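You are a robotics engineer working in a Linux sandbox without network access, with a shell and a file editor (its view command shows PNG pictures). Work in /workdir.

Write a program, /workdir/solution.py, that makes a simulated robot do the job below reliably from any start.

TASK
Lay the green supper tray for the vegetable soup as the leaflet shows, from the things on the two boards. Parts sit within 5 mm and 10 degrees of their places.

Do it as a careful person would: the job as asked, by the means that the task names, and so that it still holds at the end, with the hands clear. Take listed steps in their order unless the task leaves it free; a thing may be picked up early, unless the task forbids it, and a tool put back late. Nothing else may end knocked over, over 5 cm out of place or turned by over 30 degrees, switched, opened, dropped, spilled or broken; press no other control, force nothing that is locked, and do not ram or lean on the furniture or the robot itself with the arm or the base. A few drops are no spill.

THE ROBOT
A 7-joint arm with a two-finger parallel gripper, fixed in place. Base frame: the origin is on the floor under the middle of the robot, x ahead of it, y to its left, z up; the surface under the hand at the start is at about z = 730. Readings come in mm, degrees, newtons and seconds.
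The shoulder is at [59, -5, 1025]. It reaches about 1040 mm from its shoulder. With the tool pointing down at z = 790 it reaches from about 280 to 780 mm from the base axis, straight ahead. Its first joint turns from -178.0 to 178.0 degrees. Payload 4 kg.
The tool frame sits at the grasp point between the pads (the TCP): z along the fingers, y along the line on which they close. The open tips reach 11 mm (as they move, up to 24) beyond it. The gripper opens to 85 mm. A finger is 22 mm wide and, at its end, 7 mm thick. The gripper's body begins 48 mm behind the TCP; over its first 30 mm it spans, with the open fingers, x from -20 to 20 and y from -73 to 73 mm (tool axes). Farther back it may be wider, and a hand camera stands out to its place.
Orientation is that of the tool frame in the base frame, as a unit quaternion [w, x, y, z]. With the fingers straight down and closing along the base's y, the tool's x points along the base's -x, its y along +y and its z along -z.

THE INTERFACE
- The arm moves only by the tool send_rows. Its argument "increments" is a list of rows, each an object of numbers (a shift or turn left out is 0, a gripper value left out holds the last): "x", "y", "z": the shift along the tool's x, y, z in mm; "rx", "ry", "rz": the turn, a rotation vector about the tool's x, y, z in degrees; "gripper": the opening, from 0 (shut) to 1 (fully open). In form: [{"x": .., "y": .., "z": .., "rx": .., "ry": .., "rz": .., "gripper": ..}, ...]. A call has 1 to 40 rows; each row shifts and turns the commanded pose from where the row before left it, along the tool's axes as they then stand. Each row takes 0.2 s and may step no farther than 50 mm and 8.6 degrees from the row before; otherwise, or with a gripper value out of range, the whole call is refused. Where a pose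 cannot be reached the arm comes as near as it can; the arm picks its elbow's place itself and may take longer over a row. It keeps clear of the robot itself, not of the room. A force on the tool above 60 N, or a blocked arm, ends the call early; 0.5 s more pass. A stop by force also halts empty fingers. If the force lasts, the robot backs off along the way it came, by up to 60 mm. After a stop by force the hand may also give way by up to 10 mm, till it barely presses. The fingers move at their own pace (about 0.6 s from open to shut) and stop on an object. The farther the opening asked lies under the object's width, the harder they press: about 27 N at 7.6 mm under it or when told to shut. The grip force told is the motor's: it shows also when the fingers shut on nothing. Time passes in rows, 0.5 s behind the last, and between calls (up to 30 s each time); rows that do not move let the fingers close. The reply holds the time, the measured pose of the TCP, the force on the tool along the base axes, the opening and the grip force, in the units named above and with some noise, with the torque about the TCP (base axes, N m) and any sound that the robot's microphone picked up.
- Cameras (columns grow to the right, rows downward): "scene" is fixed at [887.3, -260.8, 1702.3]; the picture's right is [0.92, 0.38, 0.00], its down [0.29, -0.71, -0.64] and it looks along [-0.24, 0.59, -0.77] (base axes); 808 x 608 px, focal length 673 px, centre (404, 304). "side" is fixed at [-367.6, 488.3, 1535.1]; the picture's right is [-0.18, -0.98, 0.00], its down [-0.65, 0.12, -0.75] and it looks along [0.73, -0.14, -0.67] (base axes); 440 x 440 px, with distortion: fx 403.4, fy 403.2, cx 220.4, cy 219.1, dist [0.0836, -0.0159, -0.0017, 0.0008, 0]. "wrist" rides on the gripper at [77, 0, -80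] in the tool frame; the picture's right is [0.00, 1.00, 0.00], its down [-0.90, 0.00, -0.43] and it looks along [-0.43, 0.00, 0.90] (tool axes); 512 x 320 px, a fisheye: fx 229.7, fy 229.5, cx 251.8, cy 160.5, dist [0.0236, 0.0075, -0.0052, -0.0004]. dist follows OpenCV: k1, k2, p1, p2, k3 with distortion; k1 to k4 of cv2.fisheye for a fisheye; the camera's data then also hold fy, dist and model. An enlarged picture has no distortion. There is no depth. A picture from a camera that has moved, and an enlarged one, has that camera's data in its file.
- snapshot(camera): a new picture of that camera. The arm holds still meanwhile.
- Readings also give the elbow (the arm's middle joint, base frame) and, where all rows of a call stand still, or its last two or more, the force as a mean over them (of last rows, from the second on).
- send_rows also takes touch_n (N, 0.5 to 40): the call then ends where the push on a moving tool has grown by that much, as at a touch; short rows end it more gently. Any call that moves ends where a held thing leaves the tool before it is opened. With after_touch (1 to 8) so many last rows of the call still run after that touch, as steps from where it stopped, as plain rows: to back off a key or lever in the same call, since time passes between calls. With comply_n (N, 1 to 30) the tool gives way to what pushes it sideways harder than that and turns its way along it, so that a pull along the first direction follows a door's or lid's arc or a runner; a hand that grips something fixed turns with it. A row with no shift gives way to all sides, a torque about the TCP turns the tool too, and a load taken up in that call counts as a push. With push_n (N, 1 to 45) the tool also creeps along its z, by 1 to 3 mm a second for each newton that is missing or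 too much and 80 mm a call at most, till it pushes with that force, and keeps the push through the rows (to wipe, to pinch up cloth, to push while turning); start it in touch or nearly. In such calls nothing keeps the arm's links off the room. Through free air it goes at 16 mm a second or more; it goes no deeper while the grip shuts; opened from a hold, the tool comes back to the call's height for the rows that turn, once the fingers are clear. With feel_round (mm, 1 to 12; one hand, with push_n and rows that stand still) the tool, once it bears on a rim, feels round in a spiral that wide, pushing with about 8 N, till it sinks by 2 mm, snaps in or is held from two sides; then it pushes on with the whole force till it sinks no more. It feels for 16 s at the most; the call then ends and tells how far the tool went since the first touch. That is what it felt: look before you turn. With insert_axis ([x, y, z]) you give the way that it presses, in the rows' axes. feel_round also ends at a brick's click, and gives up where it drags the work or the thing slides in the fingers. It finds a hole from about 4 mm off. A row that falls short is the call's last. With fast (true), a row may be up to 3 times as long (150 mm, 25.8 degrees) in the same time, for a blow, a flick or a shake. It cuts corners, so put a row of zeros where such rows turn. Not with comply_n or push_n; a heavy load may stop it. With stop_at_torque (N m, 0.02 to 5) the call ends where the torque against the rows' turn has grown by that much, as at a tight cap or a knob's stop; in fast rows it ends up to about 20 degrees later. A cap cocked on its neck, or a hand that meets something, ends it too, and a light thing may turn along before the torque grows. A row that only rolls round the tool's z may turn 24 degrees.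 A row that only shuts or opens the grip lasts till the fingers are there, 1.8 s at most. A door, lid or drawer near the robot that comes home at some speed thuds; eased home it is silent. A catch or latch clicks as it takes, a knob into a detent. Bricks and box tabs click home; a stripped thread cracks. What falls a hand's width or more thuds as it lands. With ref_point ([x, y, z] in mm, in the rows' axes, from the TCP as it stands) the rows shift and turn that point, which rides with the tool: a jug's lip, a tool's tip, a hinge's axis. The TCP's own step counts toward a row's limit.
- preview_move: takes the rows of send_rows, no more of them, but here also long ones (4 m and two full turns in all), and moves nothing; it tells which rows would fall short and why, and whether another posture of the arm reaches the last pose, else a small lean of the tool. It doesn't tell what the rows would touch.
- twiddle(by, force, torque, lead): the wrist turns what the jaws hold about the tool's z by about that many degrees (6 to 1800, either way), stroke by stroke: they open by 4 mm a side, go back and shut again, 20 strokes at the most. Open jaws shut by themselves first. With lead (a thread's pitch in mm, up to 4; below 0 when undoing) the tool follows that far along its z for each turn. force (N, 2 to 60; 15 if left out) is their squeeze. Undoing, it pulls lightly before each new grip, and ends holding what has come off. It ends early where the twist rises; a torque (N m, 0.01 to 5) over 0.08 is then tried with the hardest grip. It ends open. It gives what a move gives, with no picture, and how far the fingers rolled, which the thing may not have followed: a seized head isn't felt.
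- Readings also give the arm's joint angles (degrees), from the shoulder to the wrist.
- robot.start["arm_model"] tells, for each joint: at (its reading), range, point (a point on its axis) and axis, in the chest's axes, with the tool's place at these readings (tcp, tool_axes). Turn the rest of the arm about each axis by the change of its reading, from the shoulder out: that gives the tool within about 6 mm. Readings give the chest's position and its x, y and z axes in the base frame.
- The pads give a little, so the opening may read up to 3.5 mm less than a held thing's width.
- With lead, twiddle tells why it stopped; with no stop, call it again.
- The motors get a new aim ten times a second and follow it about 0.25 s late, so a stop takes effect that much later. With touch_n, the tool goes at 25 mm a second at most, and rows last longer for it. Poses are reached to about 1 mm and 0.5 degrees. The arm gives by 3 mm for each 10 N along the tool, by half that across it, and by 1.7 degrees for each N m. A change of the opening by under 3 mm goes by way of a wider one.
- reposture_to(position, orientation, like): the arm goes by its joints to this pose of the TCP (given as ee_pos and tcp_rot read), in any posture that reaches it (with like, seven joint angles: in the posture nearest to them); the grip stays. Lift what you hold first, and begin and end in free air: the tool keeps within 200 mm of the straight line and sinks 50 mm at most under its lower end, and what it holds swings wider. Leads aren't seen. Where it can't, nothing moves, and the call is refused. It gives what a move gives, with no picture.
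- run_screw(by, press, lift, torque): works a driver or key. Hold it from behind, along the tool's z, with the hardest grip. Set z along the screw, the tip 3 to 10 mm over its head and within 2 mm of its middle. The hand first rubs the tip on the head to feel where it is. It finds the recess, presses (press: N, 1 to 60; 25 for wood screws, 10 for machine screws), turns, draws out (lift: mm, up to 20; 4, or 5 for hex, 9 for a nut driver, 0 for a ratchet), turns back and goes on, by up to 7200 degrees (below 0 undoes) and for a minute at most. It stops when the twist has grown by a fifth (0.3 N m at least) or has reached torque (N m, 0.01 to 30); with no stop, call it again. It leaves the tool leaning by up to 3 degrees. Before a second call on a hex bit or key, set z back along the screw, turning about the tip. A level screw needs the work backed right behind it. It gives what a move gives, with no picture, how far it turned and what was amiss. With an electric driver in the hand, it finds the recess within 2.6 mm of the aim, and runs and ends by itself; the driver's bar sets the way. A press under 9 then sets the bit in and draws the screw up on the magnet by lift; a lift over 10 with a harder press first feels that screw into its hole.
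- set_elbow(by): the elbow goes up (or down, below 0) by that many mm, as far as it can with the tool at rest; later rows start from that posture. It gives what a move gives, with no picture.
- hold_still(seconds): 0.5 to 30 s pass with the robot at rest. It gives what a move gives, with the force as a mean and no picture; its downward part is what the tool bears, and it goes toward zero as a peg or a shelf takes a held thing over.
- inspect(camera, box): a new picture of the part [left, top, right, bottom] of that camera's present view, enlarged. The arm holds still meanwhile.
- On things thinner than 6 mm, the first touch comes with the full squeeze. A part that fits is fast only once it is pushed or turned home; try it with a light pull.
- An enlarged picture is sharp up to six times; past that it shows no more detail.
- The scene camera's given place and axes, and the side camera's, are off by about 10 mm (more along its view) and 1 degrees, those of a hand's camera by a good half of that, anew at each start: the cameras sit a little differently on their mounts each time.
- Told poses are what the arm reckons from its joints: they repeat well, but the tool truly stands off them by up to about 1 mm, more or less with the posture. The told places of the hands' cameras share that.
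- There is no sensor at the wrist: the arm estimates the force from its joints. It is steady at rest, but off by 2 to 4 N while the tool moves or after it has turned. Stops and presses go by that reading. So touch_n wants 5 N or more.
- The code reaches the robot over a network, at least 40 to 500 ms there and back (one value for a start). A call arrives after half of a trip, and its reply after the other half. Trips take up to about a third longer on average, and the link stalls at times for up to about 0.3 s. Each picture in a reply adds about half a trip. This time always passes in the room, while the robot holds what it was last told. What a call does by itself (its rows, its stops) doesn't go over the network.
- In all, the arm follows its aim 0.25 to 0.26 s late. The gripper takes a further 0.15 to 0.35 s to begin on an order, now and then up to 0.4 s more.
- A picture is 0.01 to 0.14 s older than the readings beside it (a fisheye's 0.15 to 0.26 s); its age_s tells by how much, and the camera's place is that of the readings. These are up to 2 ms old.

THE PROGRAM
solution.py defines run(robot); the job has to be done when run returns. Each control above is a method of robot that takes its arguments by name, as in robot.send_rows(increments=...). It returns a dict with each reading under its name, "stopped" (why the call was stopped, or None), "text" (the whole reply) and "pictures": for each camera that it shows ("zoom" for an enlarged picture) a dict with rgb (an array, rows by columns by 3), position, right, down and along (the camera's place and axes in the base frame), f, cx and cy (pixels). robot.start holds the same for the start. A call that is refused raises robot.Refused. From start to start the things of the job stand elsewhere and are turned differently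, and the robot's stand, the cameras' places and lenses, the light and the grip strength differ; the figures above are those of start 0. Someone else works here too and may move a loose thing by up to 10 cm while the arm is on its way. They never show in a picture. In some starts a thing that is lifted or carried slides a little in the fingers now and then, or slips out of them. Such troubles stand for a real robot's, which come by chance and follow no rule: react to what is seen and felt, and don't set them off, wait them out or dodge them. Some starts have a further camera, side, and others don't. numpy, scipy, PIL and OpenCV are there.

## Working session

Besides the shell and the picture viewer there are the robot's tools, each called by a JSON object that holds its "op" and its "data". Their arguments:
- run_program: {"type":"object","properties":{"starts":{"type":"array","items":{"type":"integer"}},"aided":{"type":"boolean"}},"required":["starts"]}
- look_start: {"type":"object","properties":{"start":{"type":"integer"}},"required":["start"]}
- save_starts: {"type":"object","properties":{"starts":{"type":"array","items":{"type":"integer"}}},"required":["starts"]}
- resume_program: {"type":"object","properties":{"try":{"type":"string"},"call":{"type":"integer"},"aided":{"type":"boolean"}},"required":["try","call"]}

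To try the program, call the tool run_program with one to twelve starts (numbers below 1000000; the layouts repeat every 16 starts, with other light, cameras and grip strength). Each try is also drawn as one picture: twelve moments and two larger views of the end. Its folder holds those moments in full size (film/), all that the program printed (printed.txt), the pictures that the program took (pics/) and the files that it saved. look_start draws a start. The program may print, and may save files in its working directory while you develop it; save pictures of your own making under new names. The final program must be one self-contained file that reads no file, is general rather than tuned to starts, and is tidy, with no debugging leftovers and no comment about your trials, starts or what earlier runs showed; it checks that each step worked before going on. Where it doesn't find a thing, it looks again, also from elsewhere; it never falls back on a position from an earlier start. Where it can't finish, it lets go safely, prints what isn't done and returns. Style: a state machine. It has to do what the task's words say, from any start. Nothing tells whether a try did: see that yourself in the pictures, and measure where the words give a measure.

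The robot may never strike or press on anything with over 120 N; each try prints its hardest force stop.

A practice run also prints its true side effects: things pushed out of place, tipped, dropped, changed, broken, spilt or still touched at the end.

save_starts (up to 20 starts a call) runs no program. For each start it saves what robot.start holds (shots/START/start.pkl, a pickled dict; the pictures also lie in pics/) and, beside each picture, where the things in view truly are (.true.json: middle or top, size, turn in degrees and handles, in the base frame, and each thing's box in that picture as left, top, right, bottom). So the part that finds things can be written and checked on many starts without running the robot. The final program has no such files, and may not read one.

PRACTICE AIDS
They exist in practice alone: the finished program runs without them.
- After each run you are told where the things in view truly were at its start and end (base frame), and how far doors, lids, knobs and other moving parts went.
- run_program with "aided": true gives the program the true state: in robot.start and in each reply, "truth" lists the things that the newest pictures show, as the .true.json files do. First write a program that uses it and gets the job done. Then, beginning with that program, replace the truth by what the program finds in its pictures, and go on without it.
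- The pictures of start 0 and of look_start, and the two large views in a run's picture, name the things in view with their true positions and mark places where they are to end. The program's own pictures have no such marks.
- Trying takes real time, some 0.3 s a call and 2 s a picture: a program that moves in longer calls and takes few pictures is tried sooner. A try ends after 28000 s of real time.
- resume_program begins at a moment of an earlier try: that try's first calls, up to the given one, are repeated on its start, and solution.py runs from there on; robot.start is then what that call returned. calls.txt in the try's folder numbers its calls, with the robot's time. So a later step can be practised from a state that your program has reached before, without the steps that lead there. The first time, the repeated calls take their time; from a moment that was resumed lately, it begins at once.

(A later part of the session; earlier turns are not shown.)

View /workdir/runs/002_start0/film.png

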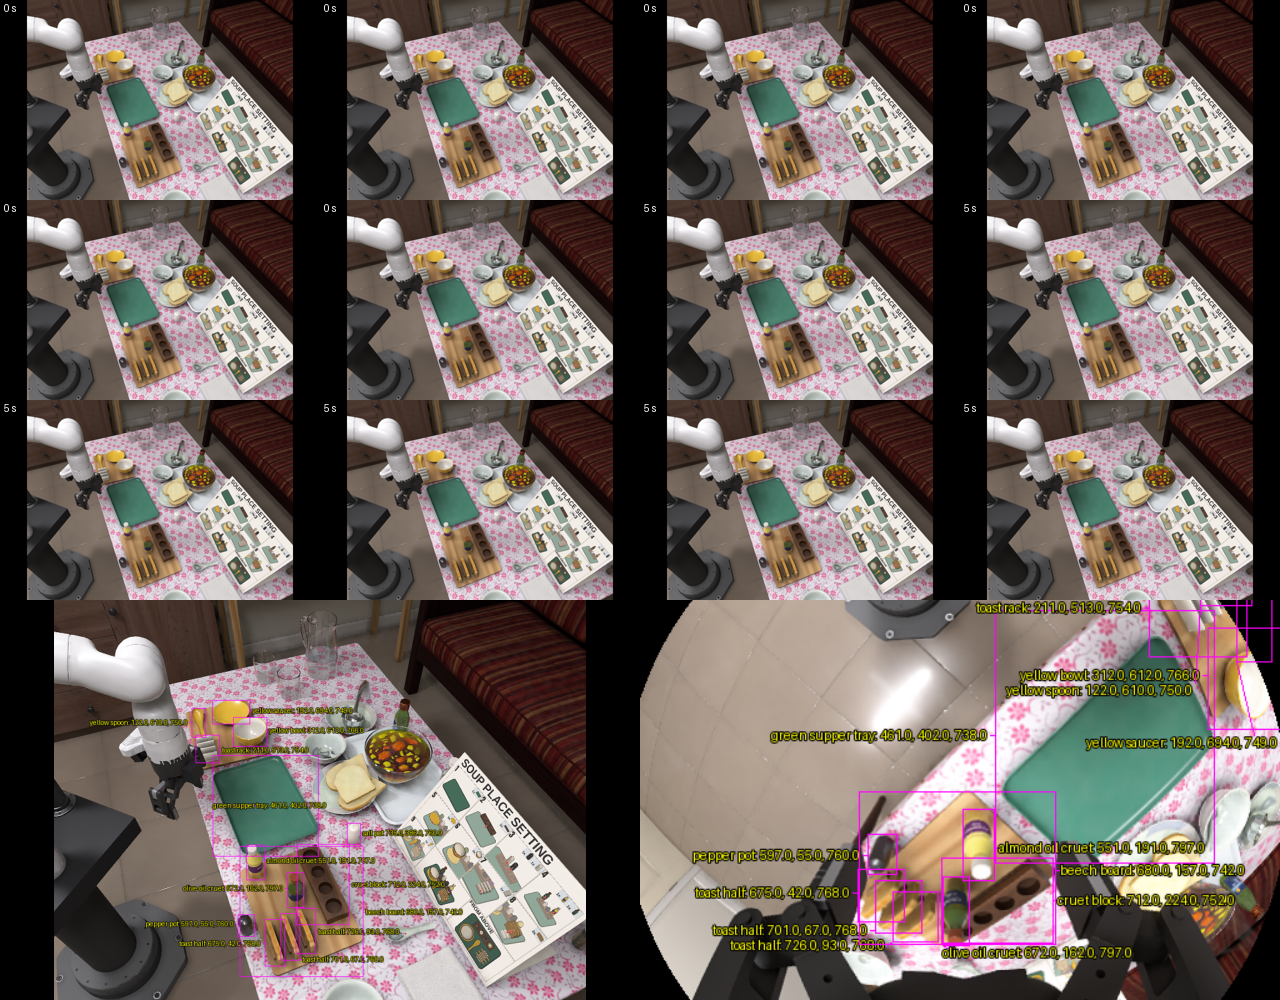

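View /workdir/viz/sc0.png

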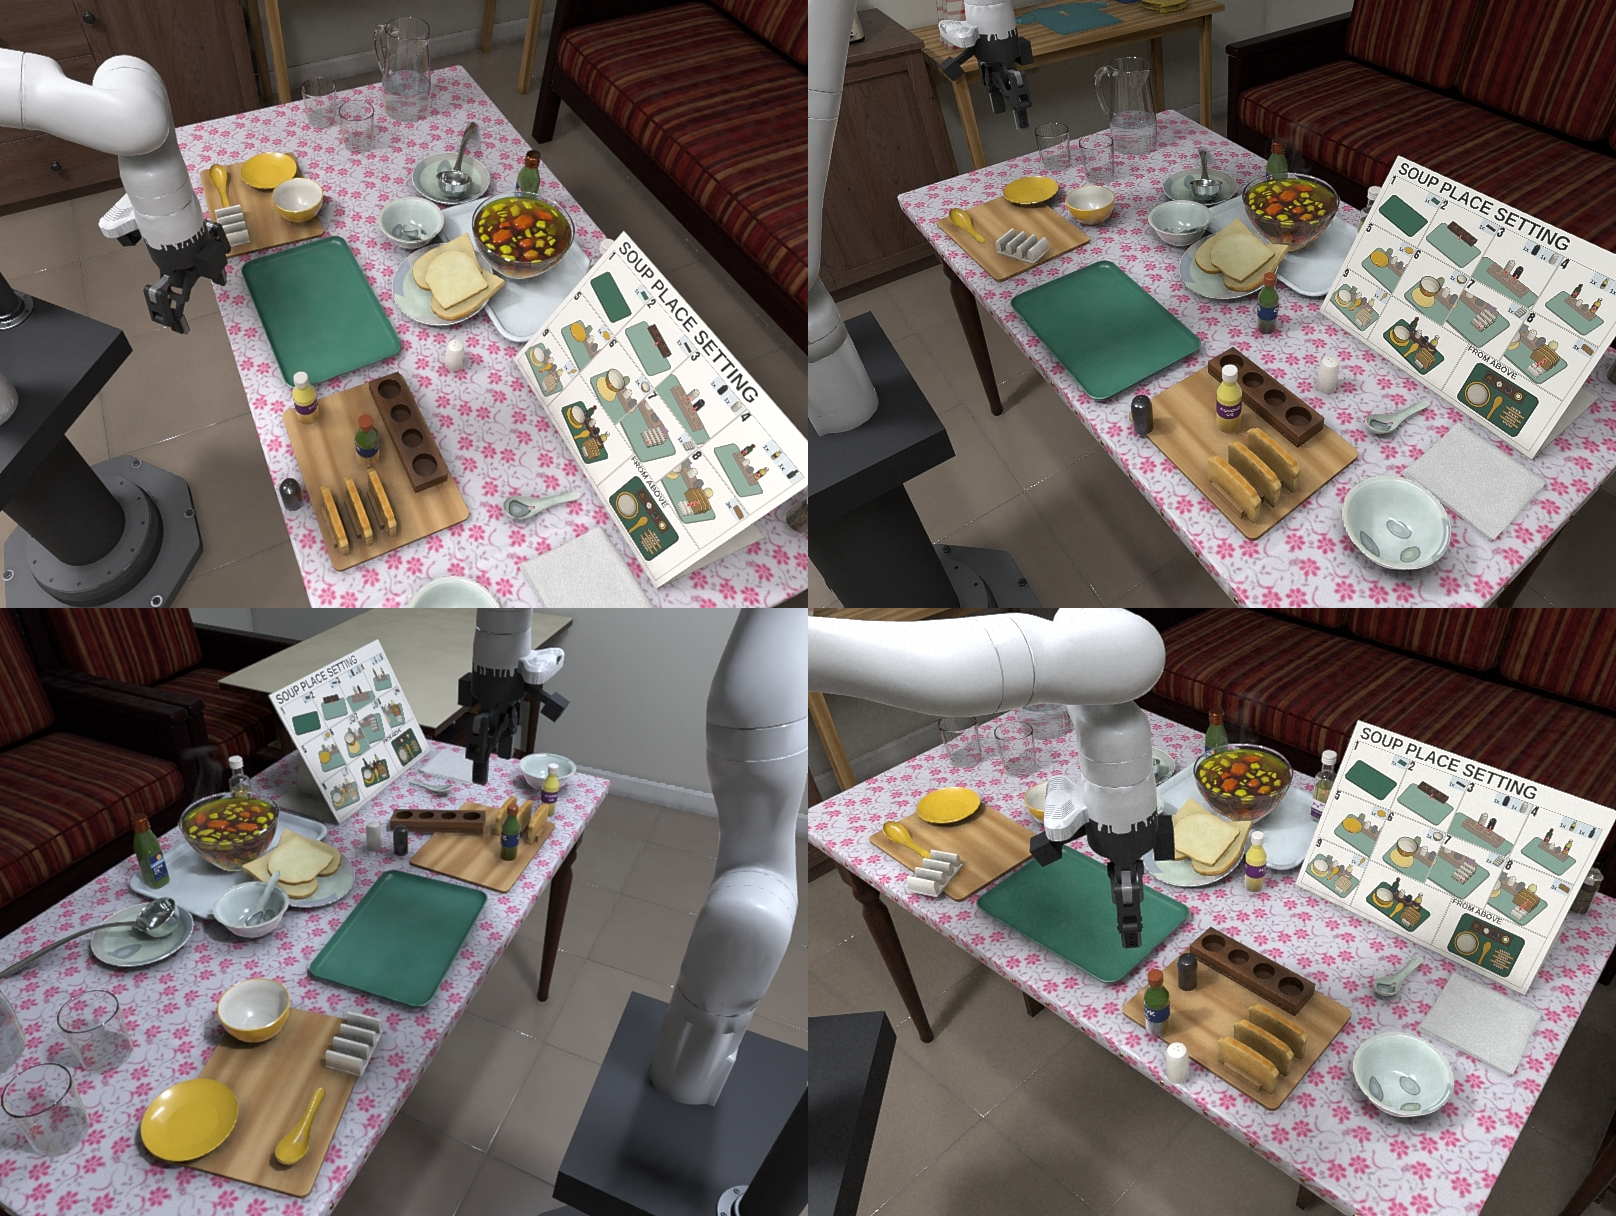

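View /workdir/runs/002_start0/pics/001_zoom.png

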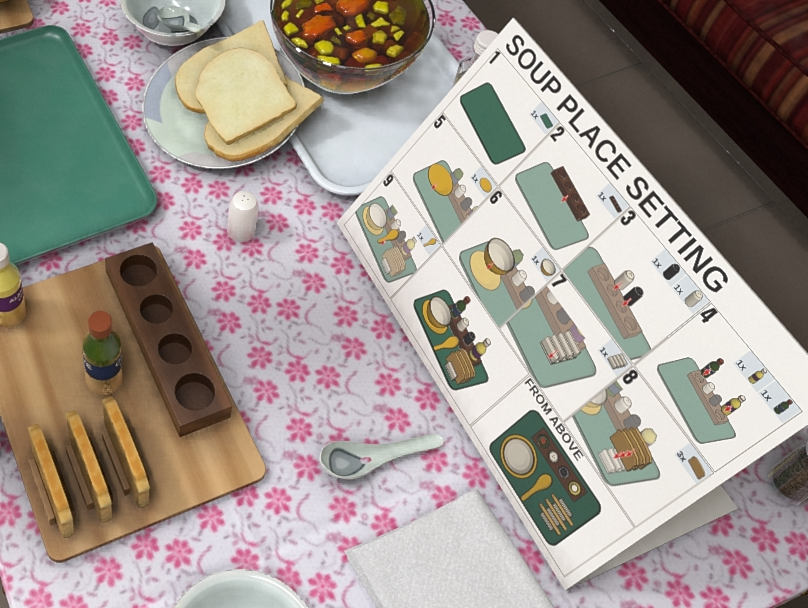

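View /workdir/runs/002_start0/pics/002_zoom.png

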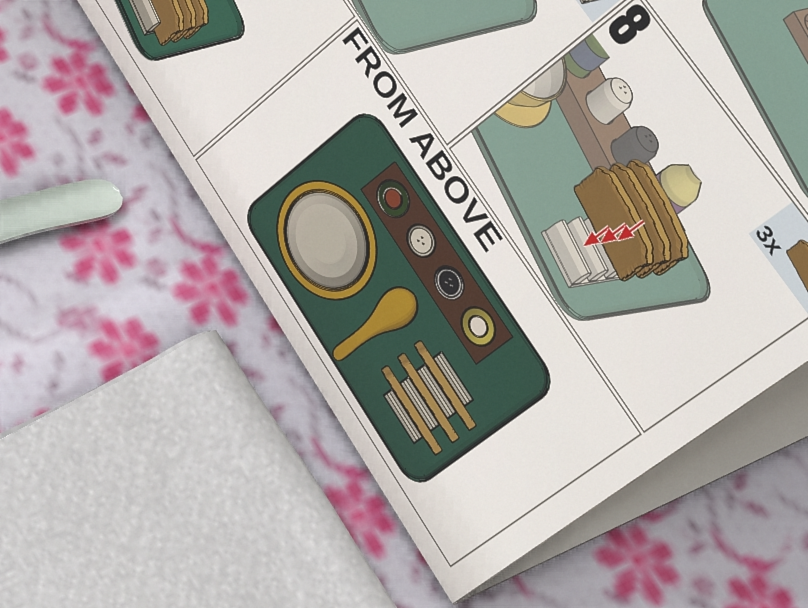

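View /workdir/viz/sc1.png

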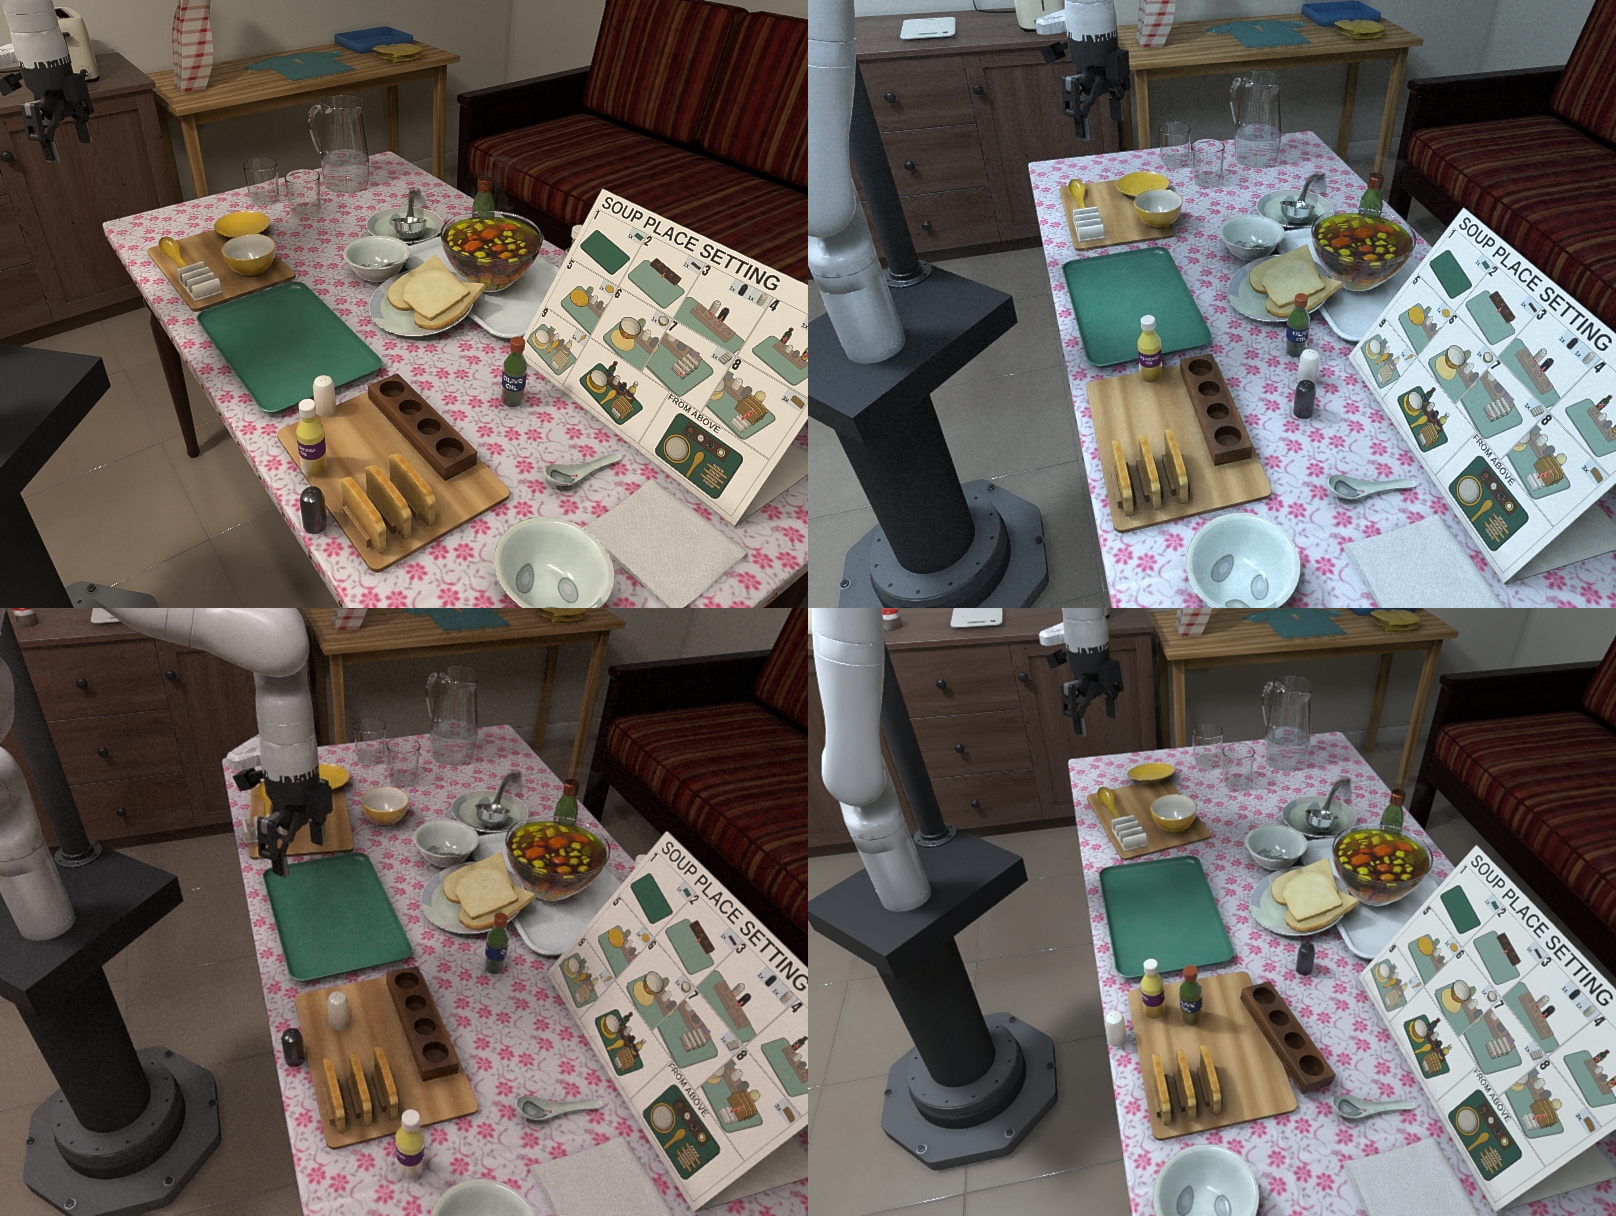

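View /workdir/viz/sc2.png

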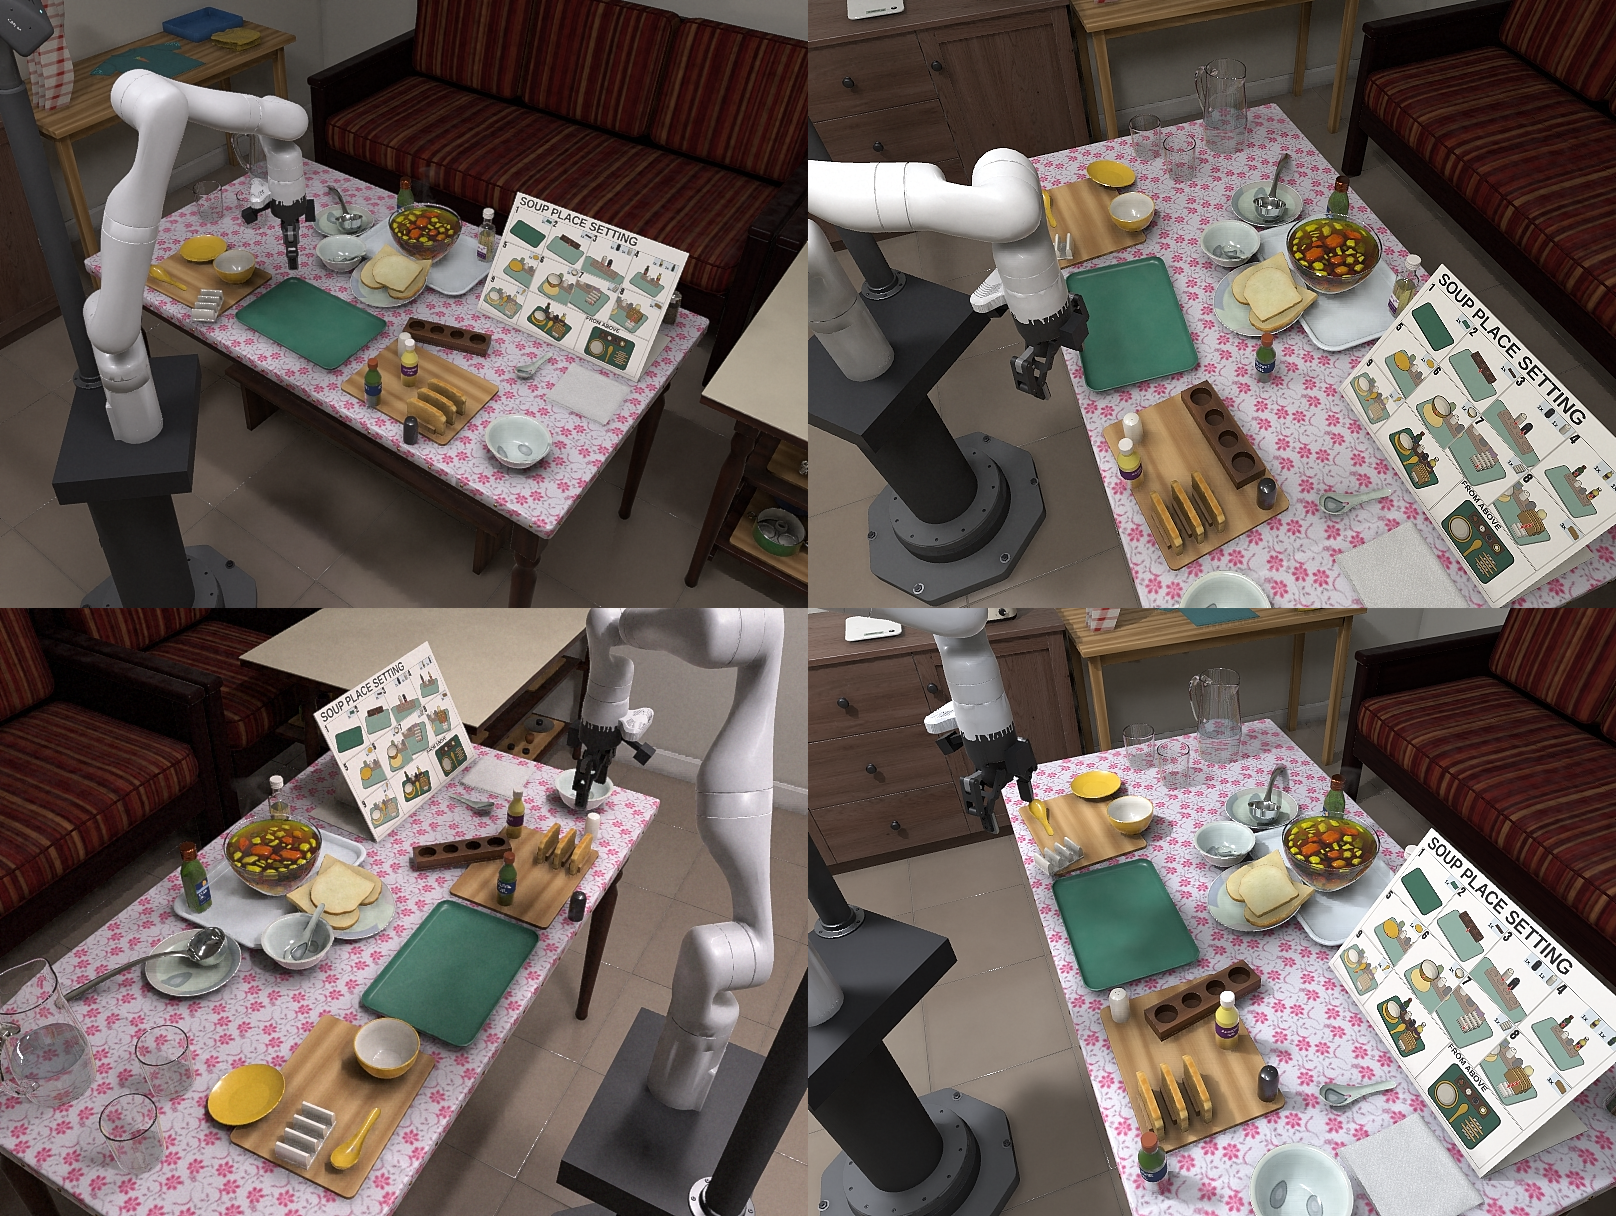

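View /workdir/viz/sc3.png

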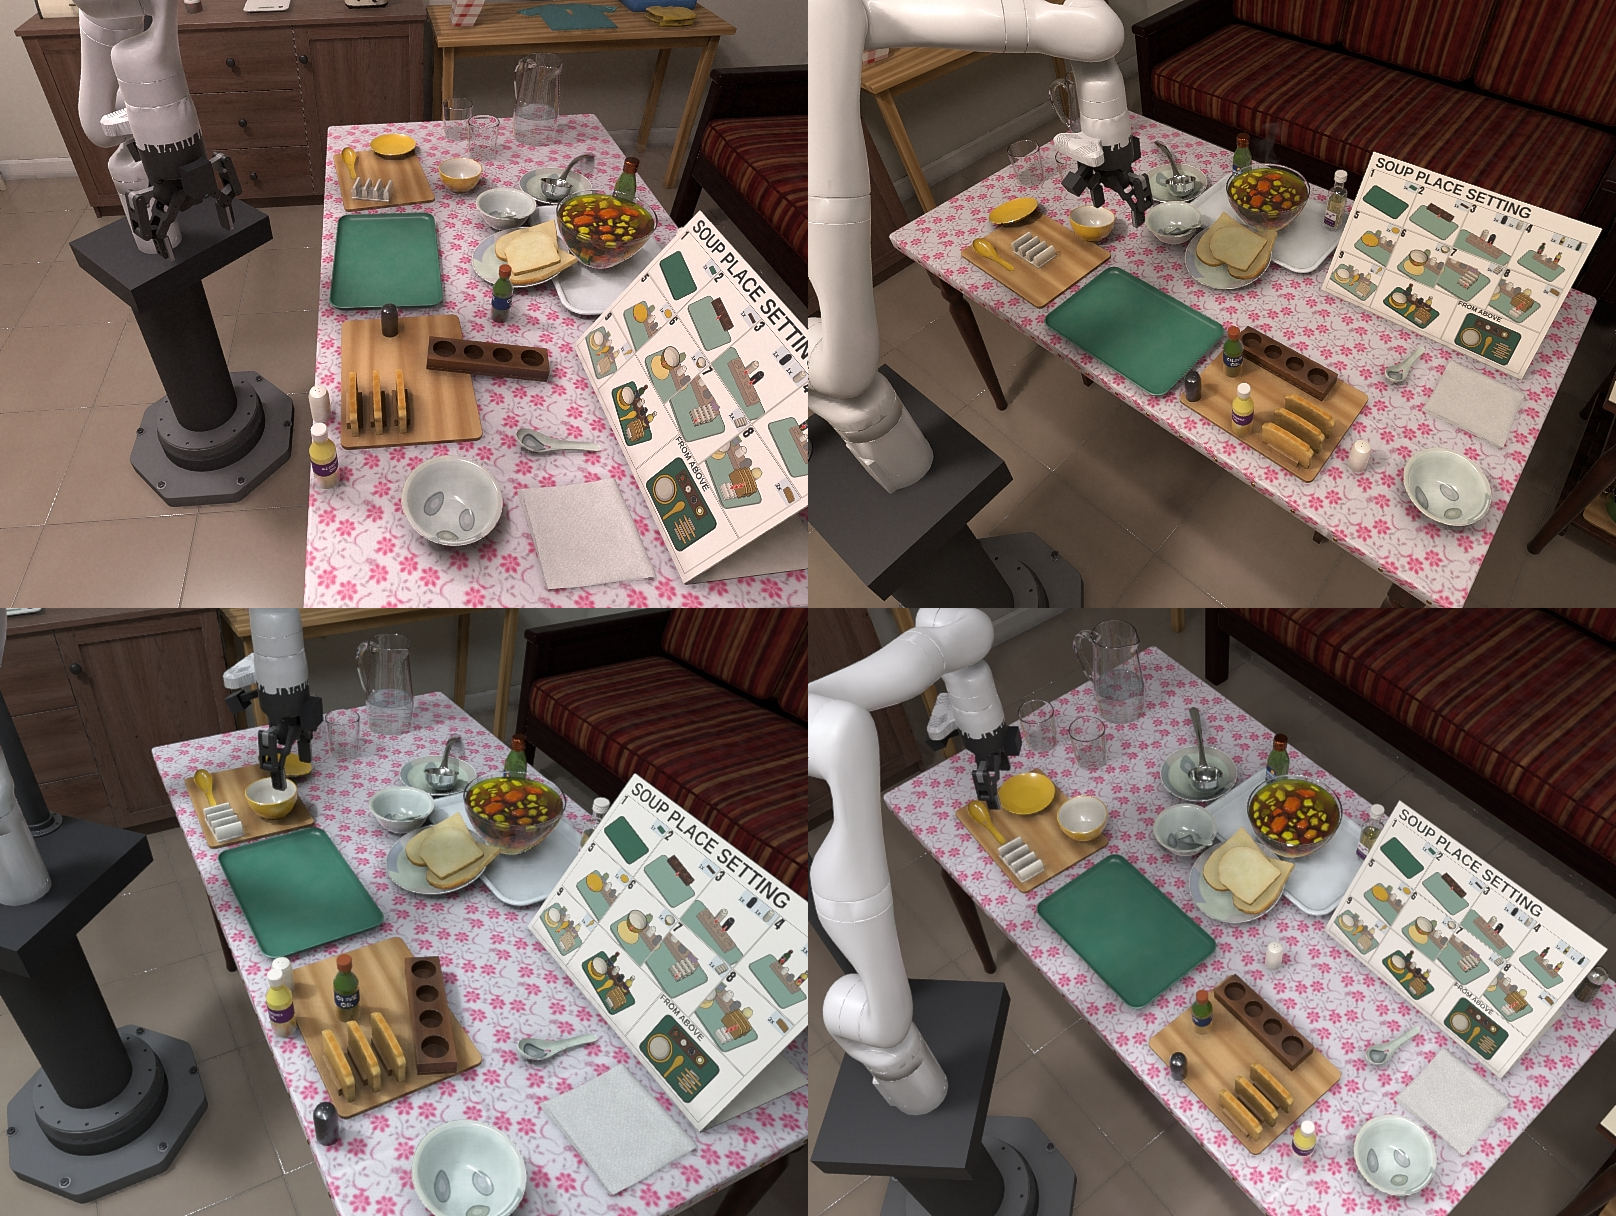

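```bash
cd /workdir; cat > tr.py <<'E'
import json,glob,pickle,numpy as np
def truth(s):
    out={}
    for f in sorted(glob.glob(f'/workdir/shots/{s}/pics/*.true.json')):
        n=0
        for t in json.load(open(f))['things']:
            k=t['name']
            if k=='toast half':
                ex=[kk for kk in out if kk.startswith('toast half') and out[kk]['centre']==t['centre']]
                if ex: continue
                k+=str(sum(kk.startswith('toast half') for kk in out))
            out.setdefault(k,t)
    return out
def start(s): return pickle.load(open(f'/workdir/shots/{s}/start.pkl','rb'))
if __name__=='__main__':
  for s in range(16):
    T=truth(s); d=start(s)
    tr=T['green supper tray']; b=T['beech board']; a=np.radians(b['yaw']); R=np.array([[np.cos(a),np.sin(a)],[-np.sin(a),np.cos(a)]])
    print(s,'ee',d['ee_pos'],'chest',d['chest position'],'tray',tr['centre'],tr['yaw'],'board',b['centre'],b['yaw'],list(d['pictures']),d['pictures']['scene']['position'],d['pictures']['scene']['f'])
    print('    ',' | '.join(f"{k.replace('yellow ','').replace(' oil cruet','').replace('toast half','t')[:9]} {np.round(R@(np.array(t['centre'][:2])-b['centre'][:2])).astype(int).tolist()} z{t['foot_top_z'][0]-tr['foot_top_z'][0]:.0f} {(t['yaw']-b['yaw']+180)%360-180:.0f}"+(f" tilt{t['tilt']}" if t['tilt'] else '') for k,t in T.items() if k!='beech board'))
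E
python3 tr.py
```

```text
0 ee [428.5, 166.8, 1004.0] chest [0.1, -0.0, 1024.6] tray [461.0, 402.0, 738.0] -43.0 board [680.0, 157.0, 742.0] -45.0 ['scene', 'wrist', 'side'] [ 887.3 -260.8 1702.3] 672.9
     green sup [-328, 18] z0 2 | cruet blo [-25, 70] z9 0 | olive [-9, -2] z9 75 | salt pot [-123, 201] z0 -71 | pepper po [13, -131] z0 117 | almond [-115, -67] z9 -126 | saucer [-725, 35] z9 -3 | bowl [-582, 62] z9 2 | toast rac [-583, -80] z9 87 | t0 [78, -85] z9 0 | t1 [78, -49] z9 0 | t2 [78, -13] z9 0 | spoon [-715, -74] z-22 -3 tilt23
1 ee [487.4, 211.6, 1022.0] chest [-0.0, -0.0, 1025.0] tray [469.0, -71.0, 738.0] -91.0 board [479.0, 307.0, 734.0] -87.0 ['scene', 'wrist', 'side'] [  60.5 -880.3 1519.4] 668.1
     green sup [377, -30] z0 -4 | cruet blo [690, 53] z9 -1 | olive [569, 183] z0 -141 | salt pot [733, 154] z0 -29 | pepper po [611, -118] z9 147 | almond [691, -21] z9 146 | saucer [-94, 102] z9 91 | bowl [67, 157] z0 -90 | toast rac [89, -23] z9 -66 | t0 [789, -104] z9 -1 | t1 [790, -68] z9 -1 | t2 [790, -32] z9 -1 | spoon [-56, -70] z-22 0 tilt23 | soup bowl [252, 252] z0 -3 | soup spoo [279, 252] z1 -6 tilt17
2 ee [432.6, -155.2, 1055.8] chest [-0.0, -0.0, 1024.8] tray [547.0, -86.0, 738.0] -84.0 board [542.0, -420.0, 742.0] -90.0 ['scene', 'wrist', 'side'] [  92.4  703.3 1496.3] 666.8
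     green sup [-334, 5] z0 6 | cruet blo [10, 115] z0 -72 tilt5 | olive [-30, -64] z9 125 | salt pot [-118, 198] z0 159 | pepper po [-107, 140] z0 82 | almond [186, -69] z0 -141 | saucer [-802, 58] z9 87 | bowl [-630, 88] z9 -142 | toast rac [-594, -60] z9 -79 | t0 [78, -85] z9 0 | t1 [78, -49] z9 0 | t2 [78, -13] z9 0 | spoon [-738, -74] z-22 14 tilt23
3 ee [534.7, 95.7, 1015.0] chest [0.0, -0.1, 1024.7] tray [453.0, 407.0, 738.0] -43.0 board [680.0, 157.0, 742.0] -45.0 ['scene', 'wrist', 'side'] [ 544.6 -531.7 1590.3] 724.3
     green sup [-337, 16] z0 2 | cruet blo [-25, 70] z9 0 | olive [-71, -97] z9 -112 | salt pot [-1, -138] z0 -134 | pepper po [-91, -6] z9 -30 | almond [-147, 256] z0 -167 | saucer [-747, 57] z9 -114 | bowl [-578, 176] z0 -1 | toast rac [-598, -88] z9 23 | t0 [78, -85] z9 0 | t1 [78, -49] z9 0 | t2 [78, -13] z9 0 | spoon [-716, -62] z-22 -1 tilt23 | soup bowl [253, 23] z0 -12
4 ee [54.1, 419.8, 1023.4] chest [-0.1, 0.1, 1024.7] tray [447.0, 320.0, 738.0] -45.0 board [220.0, 553.0, 734.0] -44.0 ['scene', 'wrist', 'side'] [ 845.4 -579.2 1465.5] 691.9
     green sup [325, -10] z0 -1 | cruet blo [631, 55] z9 -1 | olive [654, 214] z0 128 | salt pot [518, -38] z9 -66 | pepper po [688, -148] z0 -48 | almond [610, -106] z9 -63 | saucer [-95, 94] z9 21 | bowl [75, 40] z9 0 | toast rac [75, -68] z9 90 | t0 [732, -103] z9 -1 | t1 [732, -66] z9 -1 | t2 [733, -30] z9 -1 | spoon [-56, -70] z-22 0 tilt23
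5 ee [296.6, 351.3, 1051.9] chest [-0.0, 0.1, 1024.7] tray [363.0, 311.0, 738.0] -43.0 board [139.0, 577.0, 734.0] -45.0 ['scene', 'wrist', 'side'] [ 939.  -479.3 1487.4] 668.9
     green sup [346, -30] z0 2 | cruet blo [650, 33] z9 -1 | olive [547, 210] z0 2 | salt pot [619, 201] z0 -166 | pepper po [682, 167] z0 -151 | almond [547, -40] z9 167 | saucer [-71, 81] z9 165 | bowl [86, 82] z9 -21 | toast rac [75, -68] z9 90 | t0 [751, -123] z9 -1 | t1 [751, -86] z9 -1 | t2 [751, -51] z9 -1 | spoon [-56, -70] z-22 0 tilt23 | soup spoo [267, 238] z1 -3 tilt17 | soup bowl [240, 238] z0 0
6 ee [521.6, 152.5, 966.4] chest [-0.0, 0.0, 1024.8] tray [482.0, 279.0, 738.0] -43.0 board [713.0, 55.0, 742.0] -45.0 ['scene', 'wrist', 'side'] [1033.  -469.9 1553.1] 669.6Traceback (most recent call last):
  File "/workdir/tr.py", line 20, in <module>
    print('    ',' | '.join(f"{k.replace('yellow ','').replace(' oil cruet','').replace('toast half','t')[:9]} {np.round(R@(np.array(t['centre'][:2])-b['centre'][:2])).astype(int).tolist()} z{t['foot_top_z'][0]-tr['foot_top_z'][0]:.0f} {(t['yaw']-b['yaw']+180)%360-180:.0f}"+(f" tilt{t['tilt']}" if t['tilt'] else '') for k,t in T.items() if k!='beech board'))
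                 ~~~~~~~~~~^^^^^^^^^^^^^^^^^^^^^^^^^^^^^^^^^^^^^^^^^^^^^^^^^^^^^^^^^^^^^^^^^^^^^^^^^^^^^^^^^^^^^^^^^^^^^^^^^^^^^^^^^^^^^^^^^^^^^^^^^^^^^^^^^^^^^^^^^^^^^^^^^^^^^^^^^^^^^^^^^^^^^^^^^^^^^^^^^^^^^^^^^^^^^^^^^^^^^^^^^^^^^^^^^^^^^^^^^^^^^^^^^^^^^^^^^^^^^^^^^^^^^^^^^^^^^^^^^^^^^^^^^^^^^^^^^^^^^^^^^^^^^^^^^^^^^^^^^^^^^^^^^^^^^^^^^^^^^^^^^^^^^^^^^^^^
  File "/workdir/tr.py", line 20, in <genexpr>
    print('    ',' | '.join(f"{k.replace('yellow ','').replace(' oil cruet','').replace('toast half','t')[:9]} {np.round(R@(np.array(t['centre'][:2])-b['centre'][:2])).astype(int).tolist()} z{t['foot_top_z'][0]-tr['foot_top_z'][0]:.0f} {(t['yaw']-b['yaw']+180)%360-180:.0f}"+(f" tilt{t['tilt']}" if t['tilt'] else '') for k,t in T.items() if k!='beech board'))
                                                                                                                                                                                                ~^^^^^^^^^^^^^^
KeyError: 'foot_top_z'
```

```bash
cd /workdir; cat > tr.py <<'E'
import json,glob,pickle,numpy as np
def truth(s):
    out={}
    for f in sorted(glob.glob(f'/workdir/shots/{s}/pics/*.true.json')):
        for t in json.load(open(f))['things']:
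            k=t['name']
            if 'centre' not in t: continue
            if k in('toast half','beech board'):
                ex=[kk for kk in out if kk.startswith(k) and out[kk]['centre']==t['centre']]
                if ex: continue
                k+=str(sum(kk.startswith(k) for kk in out))
            out.setdefault(k,t)
    return out
def start(s): return pickle.load(open(f'/workdir/shots/{s}/start.pkl','rb'))
if __name__=='__main__':
  sizes={}
  for s in range(16):
    T=truth(s); d=start(s)
    tr=T['green supper tray']; a=np.radians(T['toast half0']['yaw']); R=np.array([[np.cos(a),np.sin(a)],[-np.sin(a),np.cos(a)]])
    print(s,'tray',tr['centre'],tr['yaw'],'toastyaw',T['toast half0']['yaw'],'robot in tray fr',np.round(R@-np.array(tr['centre'][:2])),'side' in d['pictures'])
    for k,t in T.items(): sizes.setdefault(k,set()).add(tuple(t['size']))
    print('    ','|'.join(f"{k.replace('yellow ','').replace(' oil cruet','').replace('toast half','t').replace('beech ','').replace('cruet ','').replace('toast ','')[:6]} {np.round(R@(np.array(t['centre'][:2])-tr['centre'][:2])).astype(int).tolist()} z{t['centre'][2]-t['size'][2]/2-730:.0f} {(t['yaw']-T['toast half0']['yaw']+180)%360-180:.0f}"+(f" T{t['tilt']}" if t['tilt'] else '') for k,t in T.items() if k not in('green supper tray','toast half0','toast half2') and 'soup' not in k))
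  print(sizes)
E
python3 tr.py; grep -ho '{"name": "[a-z ]*"' shots/*/pics/*.true.json | sort | uniq -c; python3 -c "
import json,glob
for f in glob.glob('shots/6/pics/*.true.json'):
  for t in json.load(open(f))['things']:
    if 'foot_top_z' not in t: print(t)"
```

```text
0 tray [461.0, 402.0, 738.0] -43.0 toastyaw -45.0 robot in tray fr [ -42. -610.] True
     block [303, 52] z9 0|olive [319, -21] z9 75|salt p [205, 182] z-0 -71|pepper [342, -149] z-0 117|almond [213, -86] z9 -126|saucer [-397, 16] z9 -3|bowl [-254, 43] z9 2|rack [-255, -98] z8 87|t1 [407, -67] z9 0|spoon [-387, -93] z1 -3 T23|board0 [328, -18] z-0 0
1 tray [469.0, -71.0, 738.0] -91.0 toastyaw -88.0 robot in tray fr [ -87. -466.] True
     block [311, 88] z9 0|olive [189, 217] z0 -140|salt p [353, 190] z-0 -28|pepper [235, -84] z8 148|almond [314, 14] z9 147|saucer [-473, 124] z9 92|bowl [-313, 181] z0 -89|rack [-288, 2] z8 -65|t1 [413, -31] z9 0|spoon [-432, -48] z1 1 T23|board0 [-377, 23] z-0 1
2 tray [547.0, -86.0, 738.0] -84.0 toastyaw -90.0 robot in tray fr [ -86. -547.] True
     block [344, 110] z8 -72 T5|olive [304, -69] z9 125|salt p [216, 193] z-0 159|pepper [227, 135] z-0 82|almond [520, -74] z0 -141|saucer [-468, 53] z9 87|bowl [-296, 83] z9 -142|rack [-260, -65] z8 -79|t1 [412, -54] z9 0|spoon [-404, -79] z1 14 T23|board0 [334, -5] z-0 0
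3 tray [453.0, 407.0, 738.0] -43.0 toastyaw -45.0 robot in tray fr [ -33. -608.] True
     block [313, 54] z9 0|olive [266, -113] z9 -112|salt p [337, -154] z-0 -134|pepper [247, -22] z8 -30|almond [190, 240] z0 -167|saucer [-409, 40] z9 -114|bowl [-240, 160] z0 -1|rack [-260, -105] z8 23|t1 [416, -65] z9 0|spoon [-379, -78] z1 -1 T23|board0 [337, -16] z-0 0
4 tray [447.0, 320.0, 738.0] -45.0 toastyaw -45.0 robot in tray fr [ -90. -542.] True
     block [305, 70] z9 0|olive [325, 230] z0 129|salt p [193, -25] z8 -65|pepper [365, -132] z-0 -47|almond [286, -91] z9 -62|saucer [-422, 97] z9 22|bowl [-251, 46] z9 1|rack [-249, -62] z8 91|t1 [408, -49] z9 0|spoon [-380, -67] z1 1 T23|board0 [-325, 4] z-0 1
5 tray [363.0, 311.0, 738.0] -43.0 toastyaw -46.0 robot in tray fr [ -28. -477.] True
     block [302, 68] z9 0|olive [196, 243] z0 3|salt p [269, 235] z-0 -165|pepper [332, 202] z-0 -150|almond [201, -6] z9 168|saucer [-419, 103] z9 166|bowl [-262, 107] z9 -20|rack [-271, -43] z8 91|t1 [405, -50] z9 0|spoon [-402, -47] z1 1 T23|board0 [-347, 24] z-0 1
6 tray [482.0, 279.0, 738.0] -43.0 toastyaw -45.0 robot in tray fr [-144. -538.] True
     48 {"name": "almond oil cruet"
     36 {"name": "beech board"
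     12 {"name": "bread plate"
     12 {"name": "bread slice"
     48 {"name": "cruet block"
     48 {"name": "green supper tray"
     48 {"name": "olive oil cruet"
     48 {"name": "pepper pot"
     48 {"name": "salt pot"
     18 {"name": "soup bowl"
     21 {"name": "soup spoon"
    144 {"name": "toast half"
     48 {"name": "toast rack"
     48 {"name": "yellow bowl"
     48 {"name": "yellow saucer"
     48 {"name": "yellow spoon"
{'name': 'bread slice', 'centre': [710.0, 438.0, 769.0], 'corners': [[779.0, 432.0, 779.0], [692.0, 500.0, 776.0], [654.0, 458.0, 760.0], [717.0, 370.0, 761.0]], 'top_z': 789.0, 'box': [376, 189, 436, 246]}
{'name': 'bread slice', 'centre': [710.0, 438.0, 769.0], 'corners': [[779.0, 432.0, 779.0], [692.0, 500.0, 776.0], [654.0, 458.0, 760.0], [717.0, 370.0, 761.0]], 'top_z': 789.0, 'box': [174, 167, 220, 201]}
{'name': 'bread slice', 'centre': [710.0, 438.0, 769.0], 'corners': [[779.0, 432.0, 779.0], [692.0, 500.0, 776.0], [654.0, 458.0, 760.0], [717.0, 370.0, 761.0]], 'top_z': 789.0, 'box': [454, 258, 519, 312]}Traceback (most recent call last):
  File "/workdir/tr.py", line 21, in <module>
    for k,t in T.items(): sizes.setdefault(k,set()).add(tuple(t['size']))
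                                                              ~^^^^^^^^
KeyError: 'size'
```

```bash
cd /workdir; sed -i "s/if 'centre' not in t: continue/if 'size' not in t: continue/" tr.py; python3 tr.py | tail -21
cat > solution.py <<'E'
def run(robot):
    import numpy as np
    boxes={(60,-880):[[650,350,750,440],[515,150,808,460]],(545,-532):[[625,285,735,385],[485,110,808,385]]}
    p=robot.start['pictures']['scene']['position']
    for k,v in boxes.items():
        if abs(k[0]-p[0])<3 and abs(k[1]-p[1])<3:
            for b in v: robot.inspect(camera="scene", box=b)
            l,t,r,b=v[1]
            for i in range(3):
                for j in range(3):
                    robot.inspect(camera="scene", box=[int(l+(r-l)*i/3.3),int(t+(b-t)*j/3.3),int(l+(r-l)*(i+1.3)/3.3),int(t+(b-t)*(j+1.3)/3.3)])
E
```

```text
6 tray [482.0, 279.0, 738.0] -43.0 toastyaw -45.0 robot in tray fr [-144. -538.] True
     block [297, 75] z9 0|olive [204, 236] z0 50|salt p [259, -44] z8 60|pepper [303, -120] z-0 30|almond [511, -6] z0 91|saucer [-463, 73] z9 13|bowl [-284, 175] z0 -120|rack [-284, -88] z8 -179|t1 [400, -44] z9 0|spoon [-402, -68] z1 -7 T23|board0 [322, 5] z-0 0|bread  [41, 257] z10 0 T10
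7 tray [512.0, 234.0, 738.0] -45.0 toastyaw -45.0 robot in tray fr [-197. -528.] True
     block [339, 139] z7 -167 T8|olive [265, 2] z9 137|salt p [275, -121] z0 127|pepper [198, 223] z-0 -77|almond [240, -54] z9 -88|saucer [-514, 64] z6 169 T10|bowl [-279, 78] z9 11|rack [-259, -27] z8 101|t1 [401, -35] z9 0|spoon [-387, -54] z1 11 T23|board0 [-346, 25] z-0 11
8 tray [420.0, 305.0, 738.0] -45.0 toastyaw -45.0 robot in tray fr [ -81. -513.] True
     block [291, 149] z0 18|olive [288, -119] z9 43|salt p [250, 41] z8 128|pepper [413, -151] z-0 26|almond [313, -24] z9 -45|saucer [-416, 40] z9 -162|bowl [-264, 13] z9 3|rack [-223, -119] z8 33|t1 [416, -70] z9 0|spoon [-389, -103] z1 3 T23|bread  [53, 233] z10 0 T10
9 tray [465.0, 286.0, 738.0] -50.0 toastyaw -38.0 robot in tray fr [-190. -512.] True
     block [322, 32] z9 0|olive [246, 167] z0 -63|salt p [251, -100] z8 5|pepper [462, 35] z8 -74|almond [323, -135] z9 38|saucer [-449, 152] z8 -3 T16|bowl [-260, 130] z9 -145|rack [-262, -65] z8 158|t1 [425, -87] z9 0|spoon [-404, -32] z1 -3 T23|board0 [347, -38] z-0 0
10 tray [484.0, -46.0, 738.0] -89.0 toastyaw -90.0 robot in tray fr [ -46. -484.] True
     block [297, 144] z7 -49 T4|olive [214, 3] z9 0|salt p [509, -58] z-0 85|pepper [251, -131] z0 -118|almond [422, 84] z9 138|saucer [-414, 136] z6 167 T12|bowl [-246, -12] z9 -106|rack [-426, 16] z8 -83|t1 [402, -41] z9 0|spoon [-390, -52] z1 4 T23|board0 [324, 8] z-0 0
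11 tray [438.0, 386.0, 738.0] -45.0 toastyaw -45.0 robot in tray fr [ -37. -583.] True
     block [251, 71] z9 102|olive [502, -100] z0 -67|salt p [223, -66] z8 0|pepper [446, 95] z8 -61|almond [337, 76] z9 -179|saucer [-463, 73] z9 -165|bowl [-276, 106] z9 48|rack [-222, -71] z8 23|t1 [412, -40] z9 0|spoon [-380, -75] z1 6 T23
12 tray [474.0, 269.0, 738.0] -48.0 toastyaw -45.0 robot in tray fr [-145. -525.] True
     block [315, 155] z7 -100 T4|olive [193, 202] z0 -112|salt p [395, -121] z-0 39|pepper [224, -4] z8 162|almond [512, -109] z0 -136|saucer [-478, 42] z9 -31|bowl [-279, 192] z0 104|rack [-252, -19] z8 -15|t1 [403, -33] z9 0|spoon [-393, -71] z1 7 T23|board0 [325, 17] z-0 0
13 tray [518.0, -101.0, 738.0] -90.0 toastyaw -90.0 robot in tray fr [-101. -518.] True
     block [294, 94] z9 0|olive [224, 28] z9 140|salt p [502, -2] z0 -106|pepper [200, -61] z8 -118|almond [309, -63] z9 81|saucer [-474, 98] z7 -82 T14|bowl [-271, 160] z5 14 T13|rack [-327, 29] z8 88|t1 [397, -25] z9 0|spoon [-388, -35] z1 -2 T23|bread  [34, 277] z10 0 T10
14 tray [513.0, 172.0, 738.0] -44.0 toastyaw -45.0 robot in tray fr [-241. -484.] True
     block [366, 79] z9 160|olive [312, -26] z9 160|salt p [226, -95] z8 154|pepper [479, -121] z-0 100|almond [289, -118] z0 -60|saucer [-413, 112] z8 -135 T16|bowl [-250, 35] z9 -2|rack [-239, -71] z8 -87|t1 [407, -41] z9 0|spoon [-385, -71] z1 -2 T23|bread  [43, 261] z10 0 T10
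15 tray [373.0, 350.0, 738.0] -45.0 toastyaw -45.0 robot in tray fr [ -16. -511.] True
     block [328, 51] z9 0|olive [259, -33] z9 -115|salt p [247, 161] z-0 158|pepper [298, -122] z8 -151|almond [537, -63] z0 167|saucer [-406, 58] z9 -3|bowl [-247, 93] z9 -72|rack [-265, -56] z8 87|t1 [431, -68] z9 0|spoon [-396, -51] z1 -3 T23|board0 [-336, 16] z-0 -3
{'green supper tray': {(320.0, 215.0, 16.0)}, 'cruet block': {(200.0, 54.0, 26.0)}, 'olive oil cruet': {(36.0, 36.0, 116.0)}, 'salt pot': {(31.0, 31.0, 61.0)}, 'pepper pot': {(31.0, 31.0, 61.0)}, 'almond oil cruet': {(36.0, 36.0, 116.0)}, 'yellow saucer': {(122.0, 122.0, 20.0)}, 'yellow bowl': {(104.0, 104.0, 54.0)}, 'toast rack': {(54.0, 90.0, 31.0)}, 'toast half0': {(96.0, 11.0, 58.0)}, 'toast half1': {(96.0, 11.0, 58.0)}, 'toast half2': {(96.0, 11.0, 58.0)}, 'yellow spoon': {(125.0, 32.0, 38.0)}, 'beech board0': {(280.0, 215.0, 25.0), (280.0, 215.0, 9.0)}, 'soup bowl': {(131.0, 131.0, 55.0)}, 'soup spoon': {(125.0, 32.0, 38.0)}, 'bread plate': {(194.0, 194.0, 18.0)}}
```

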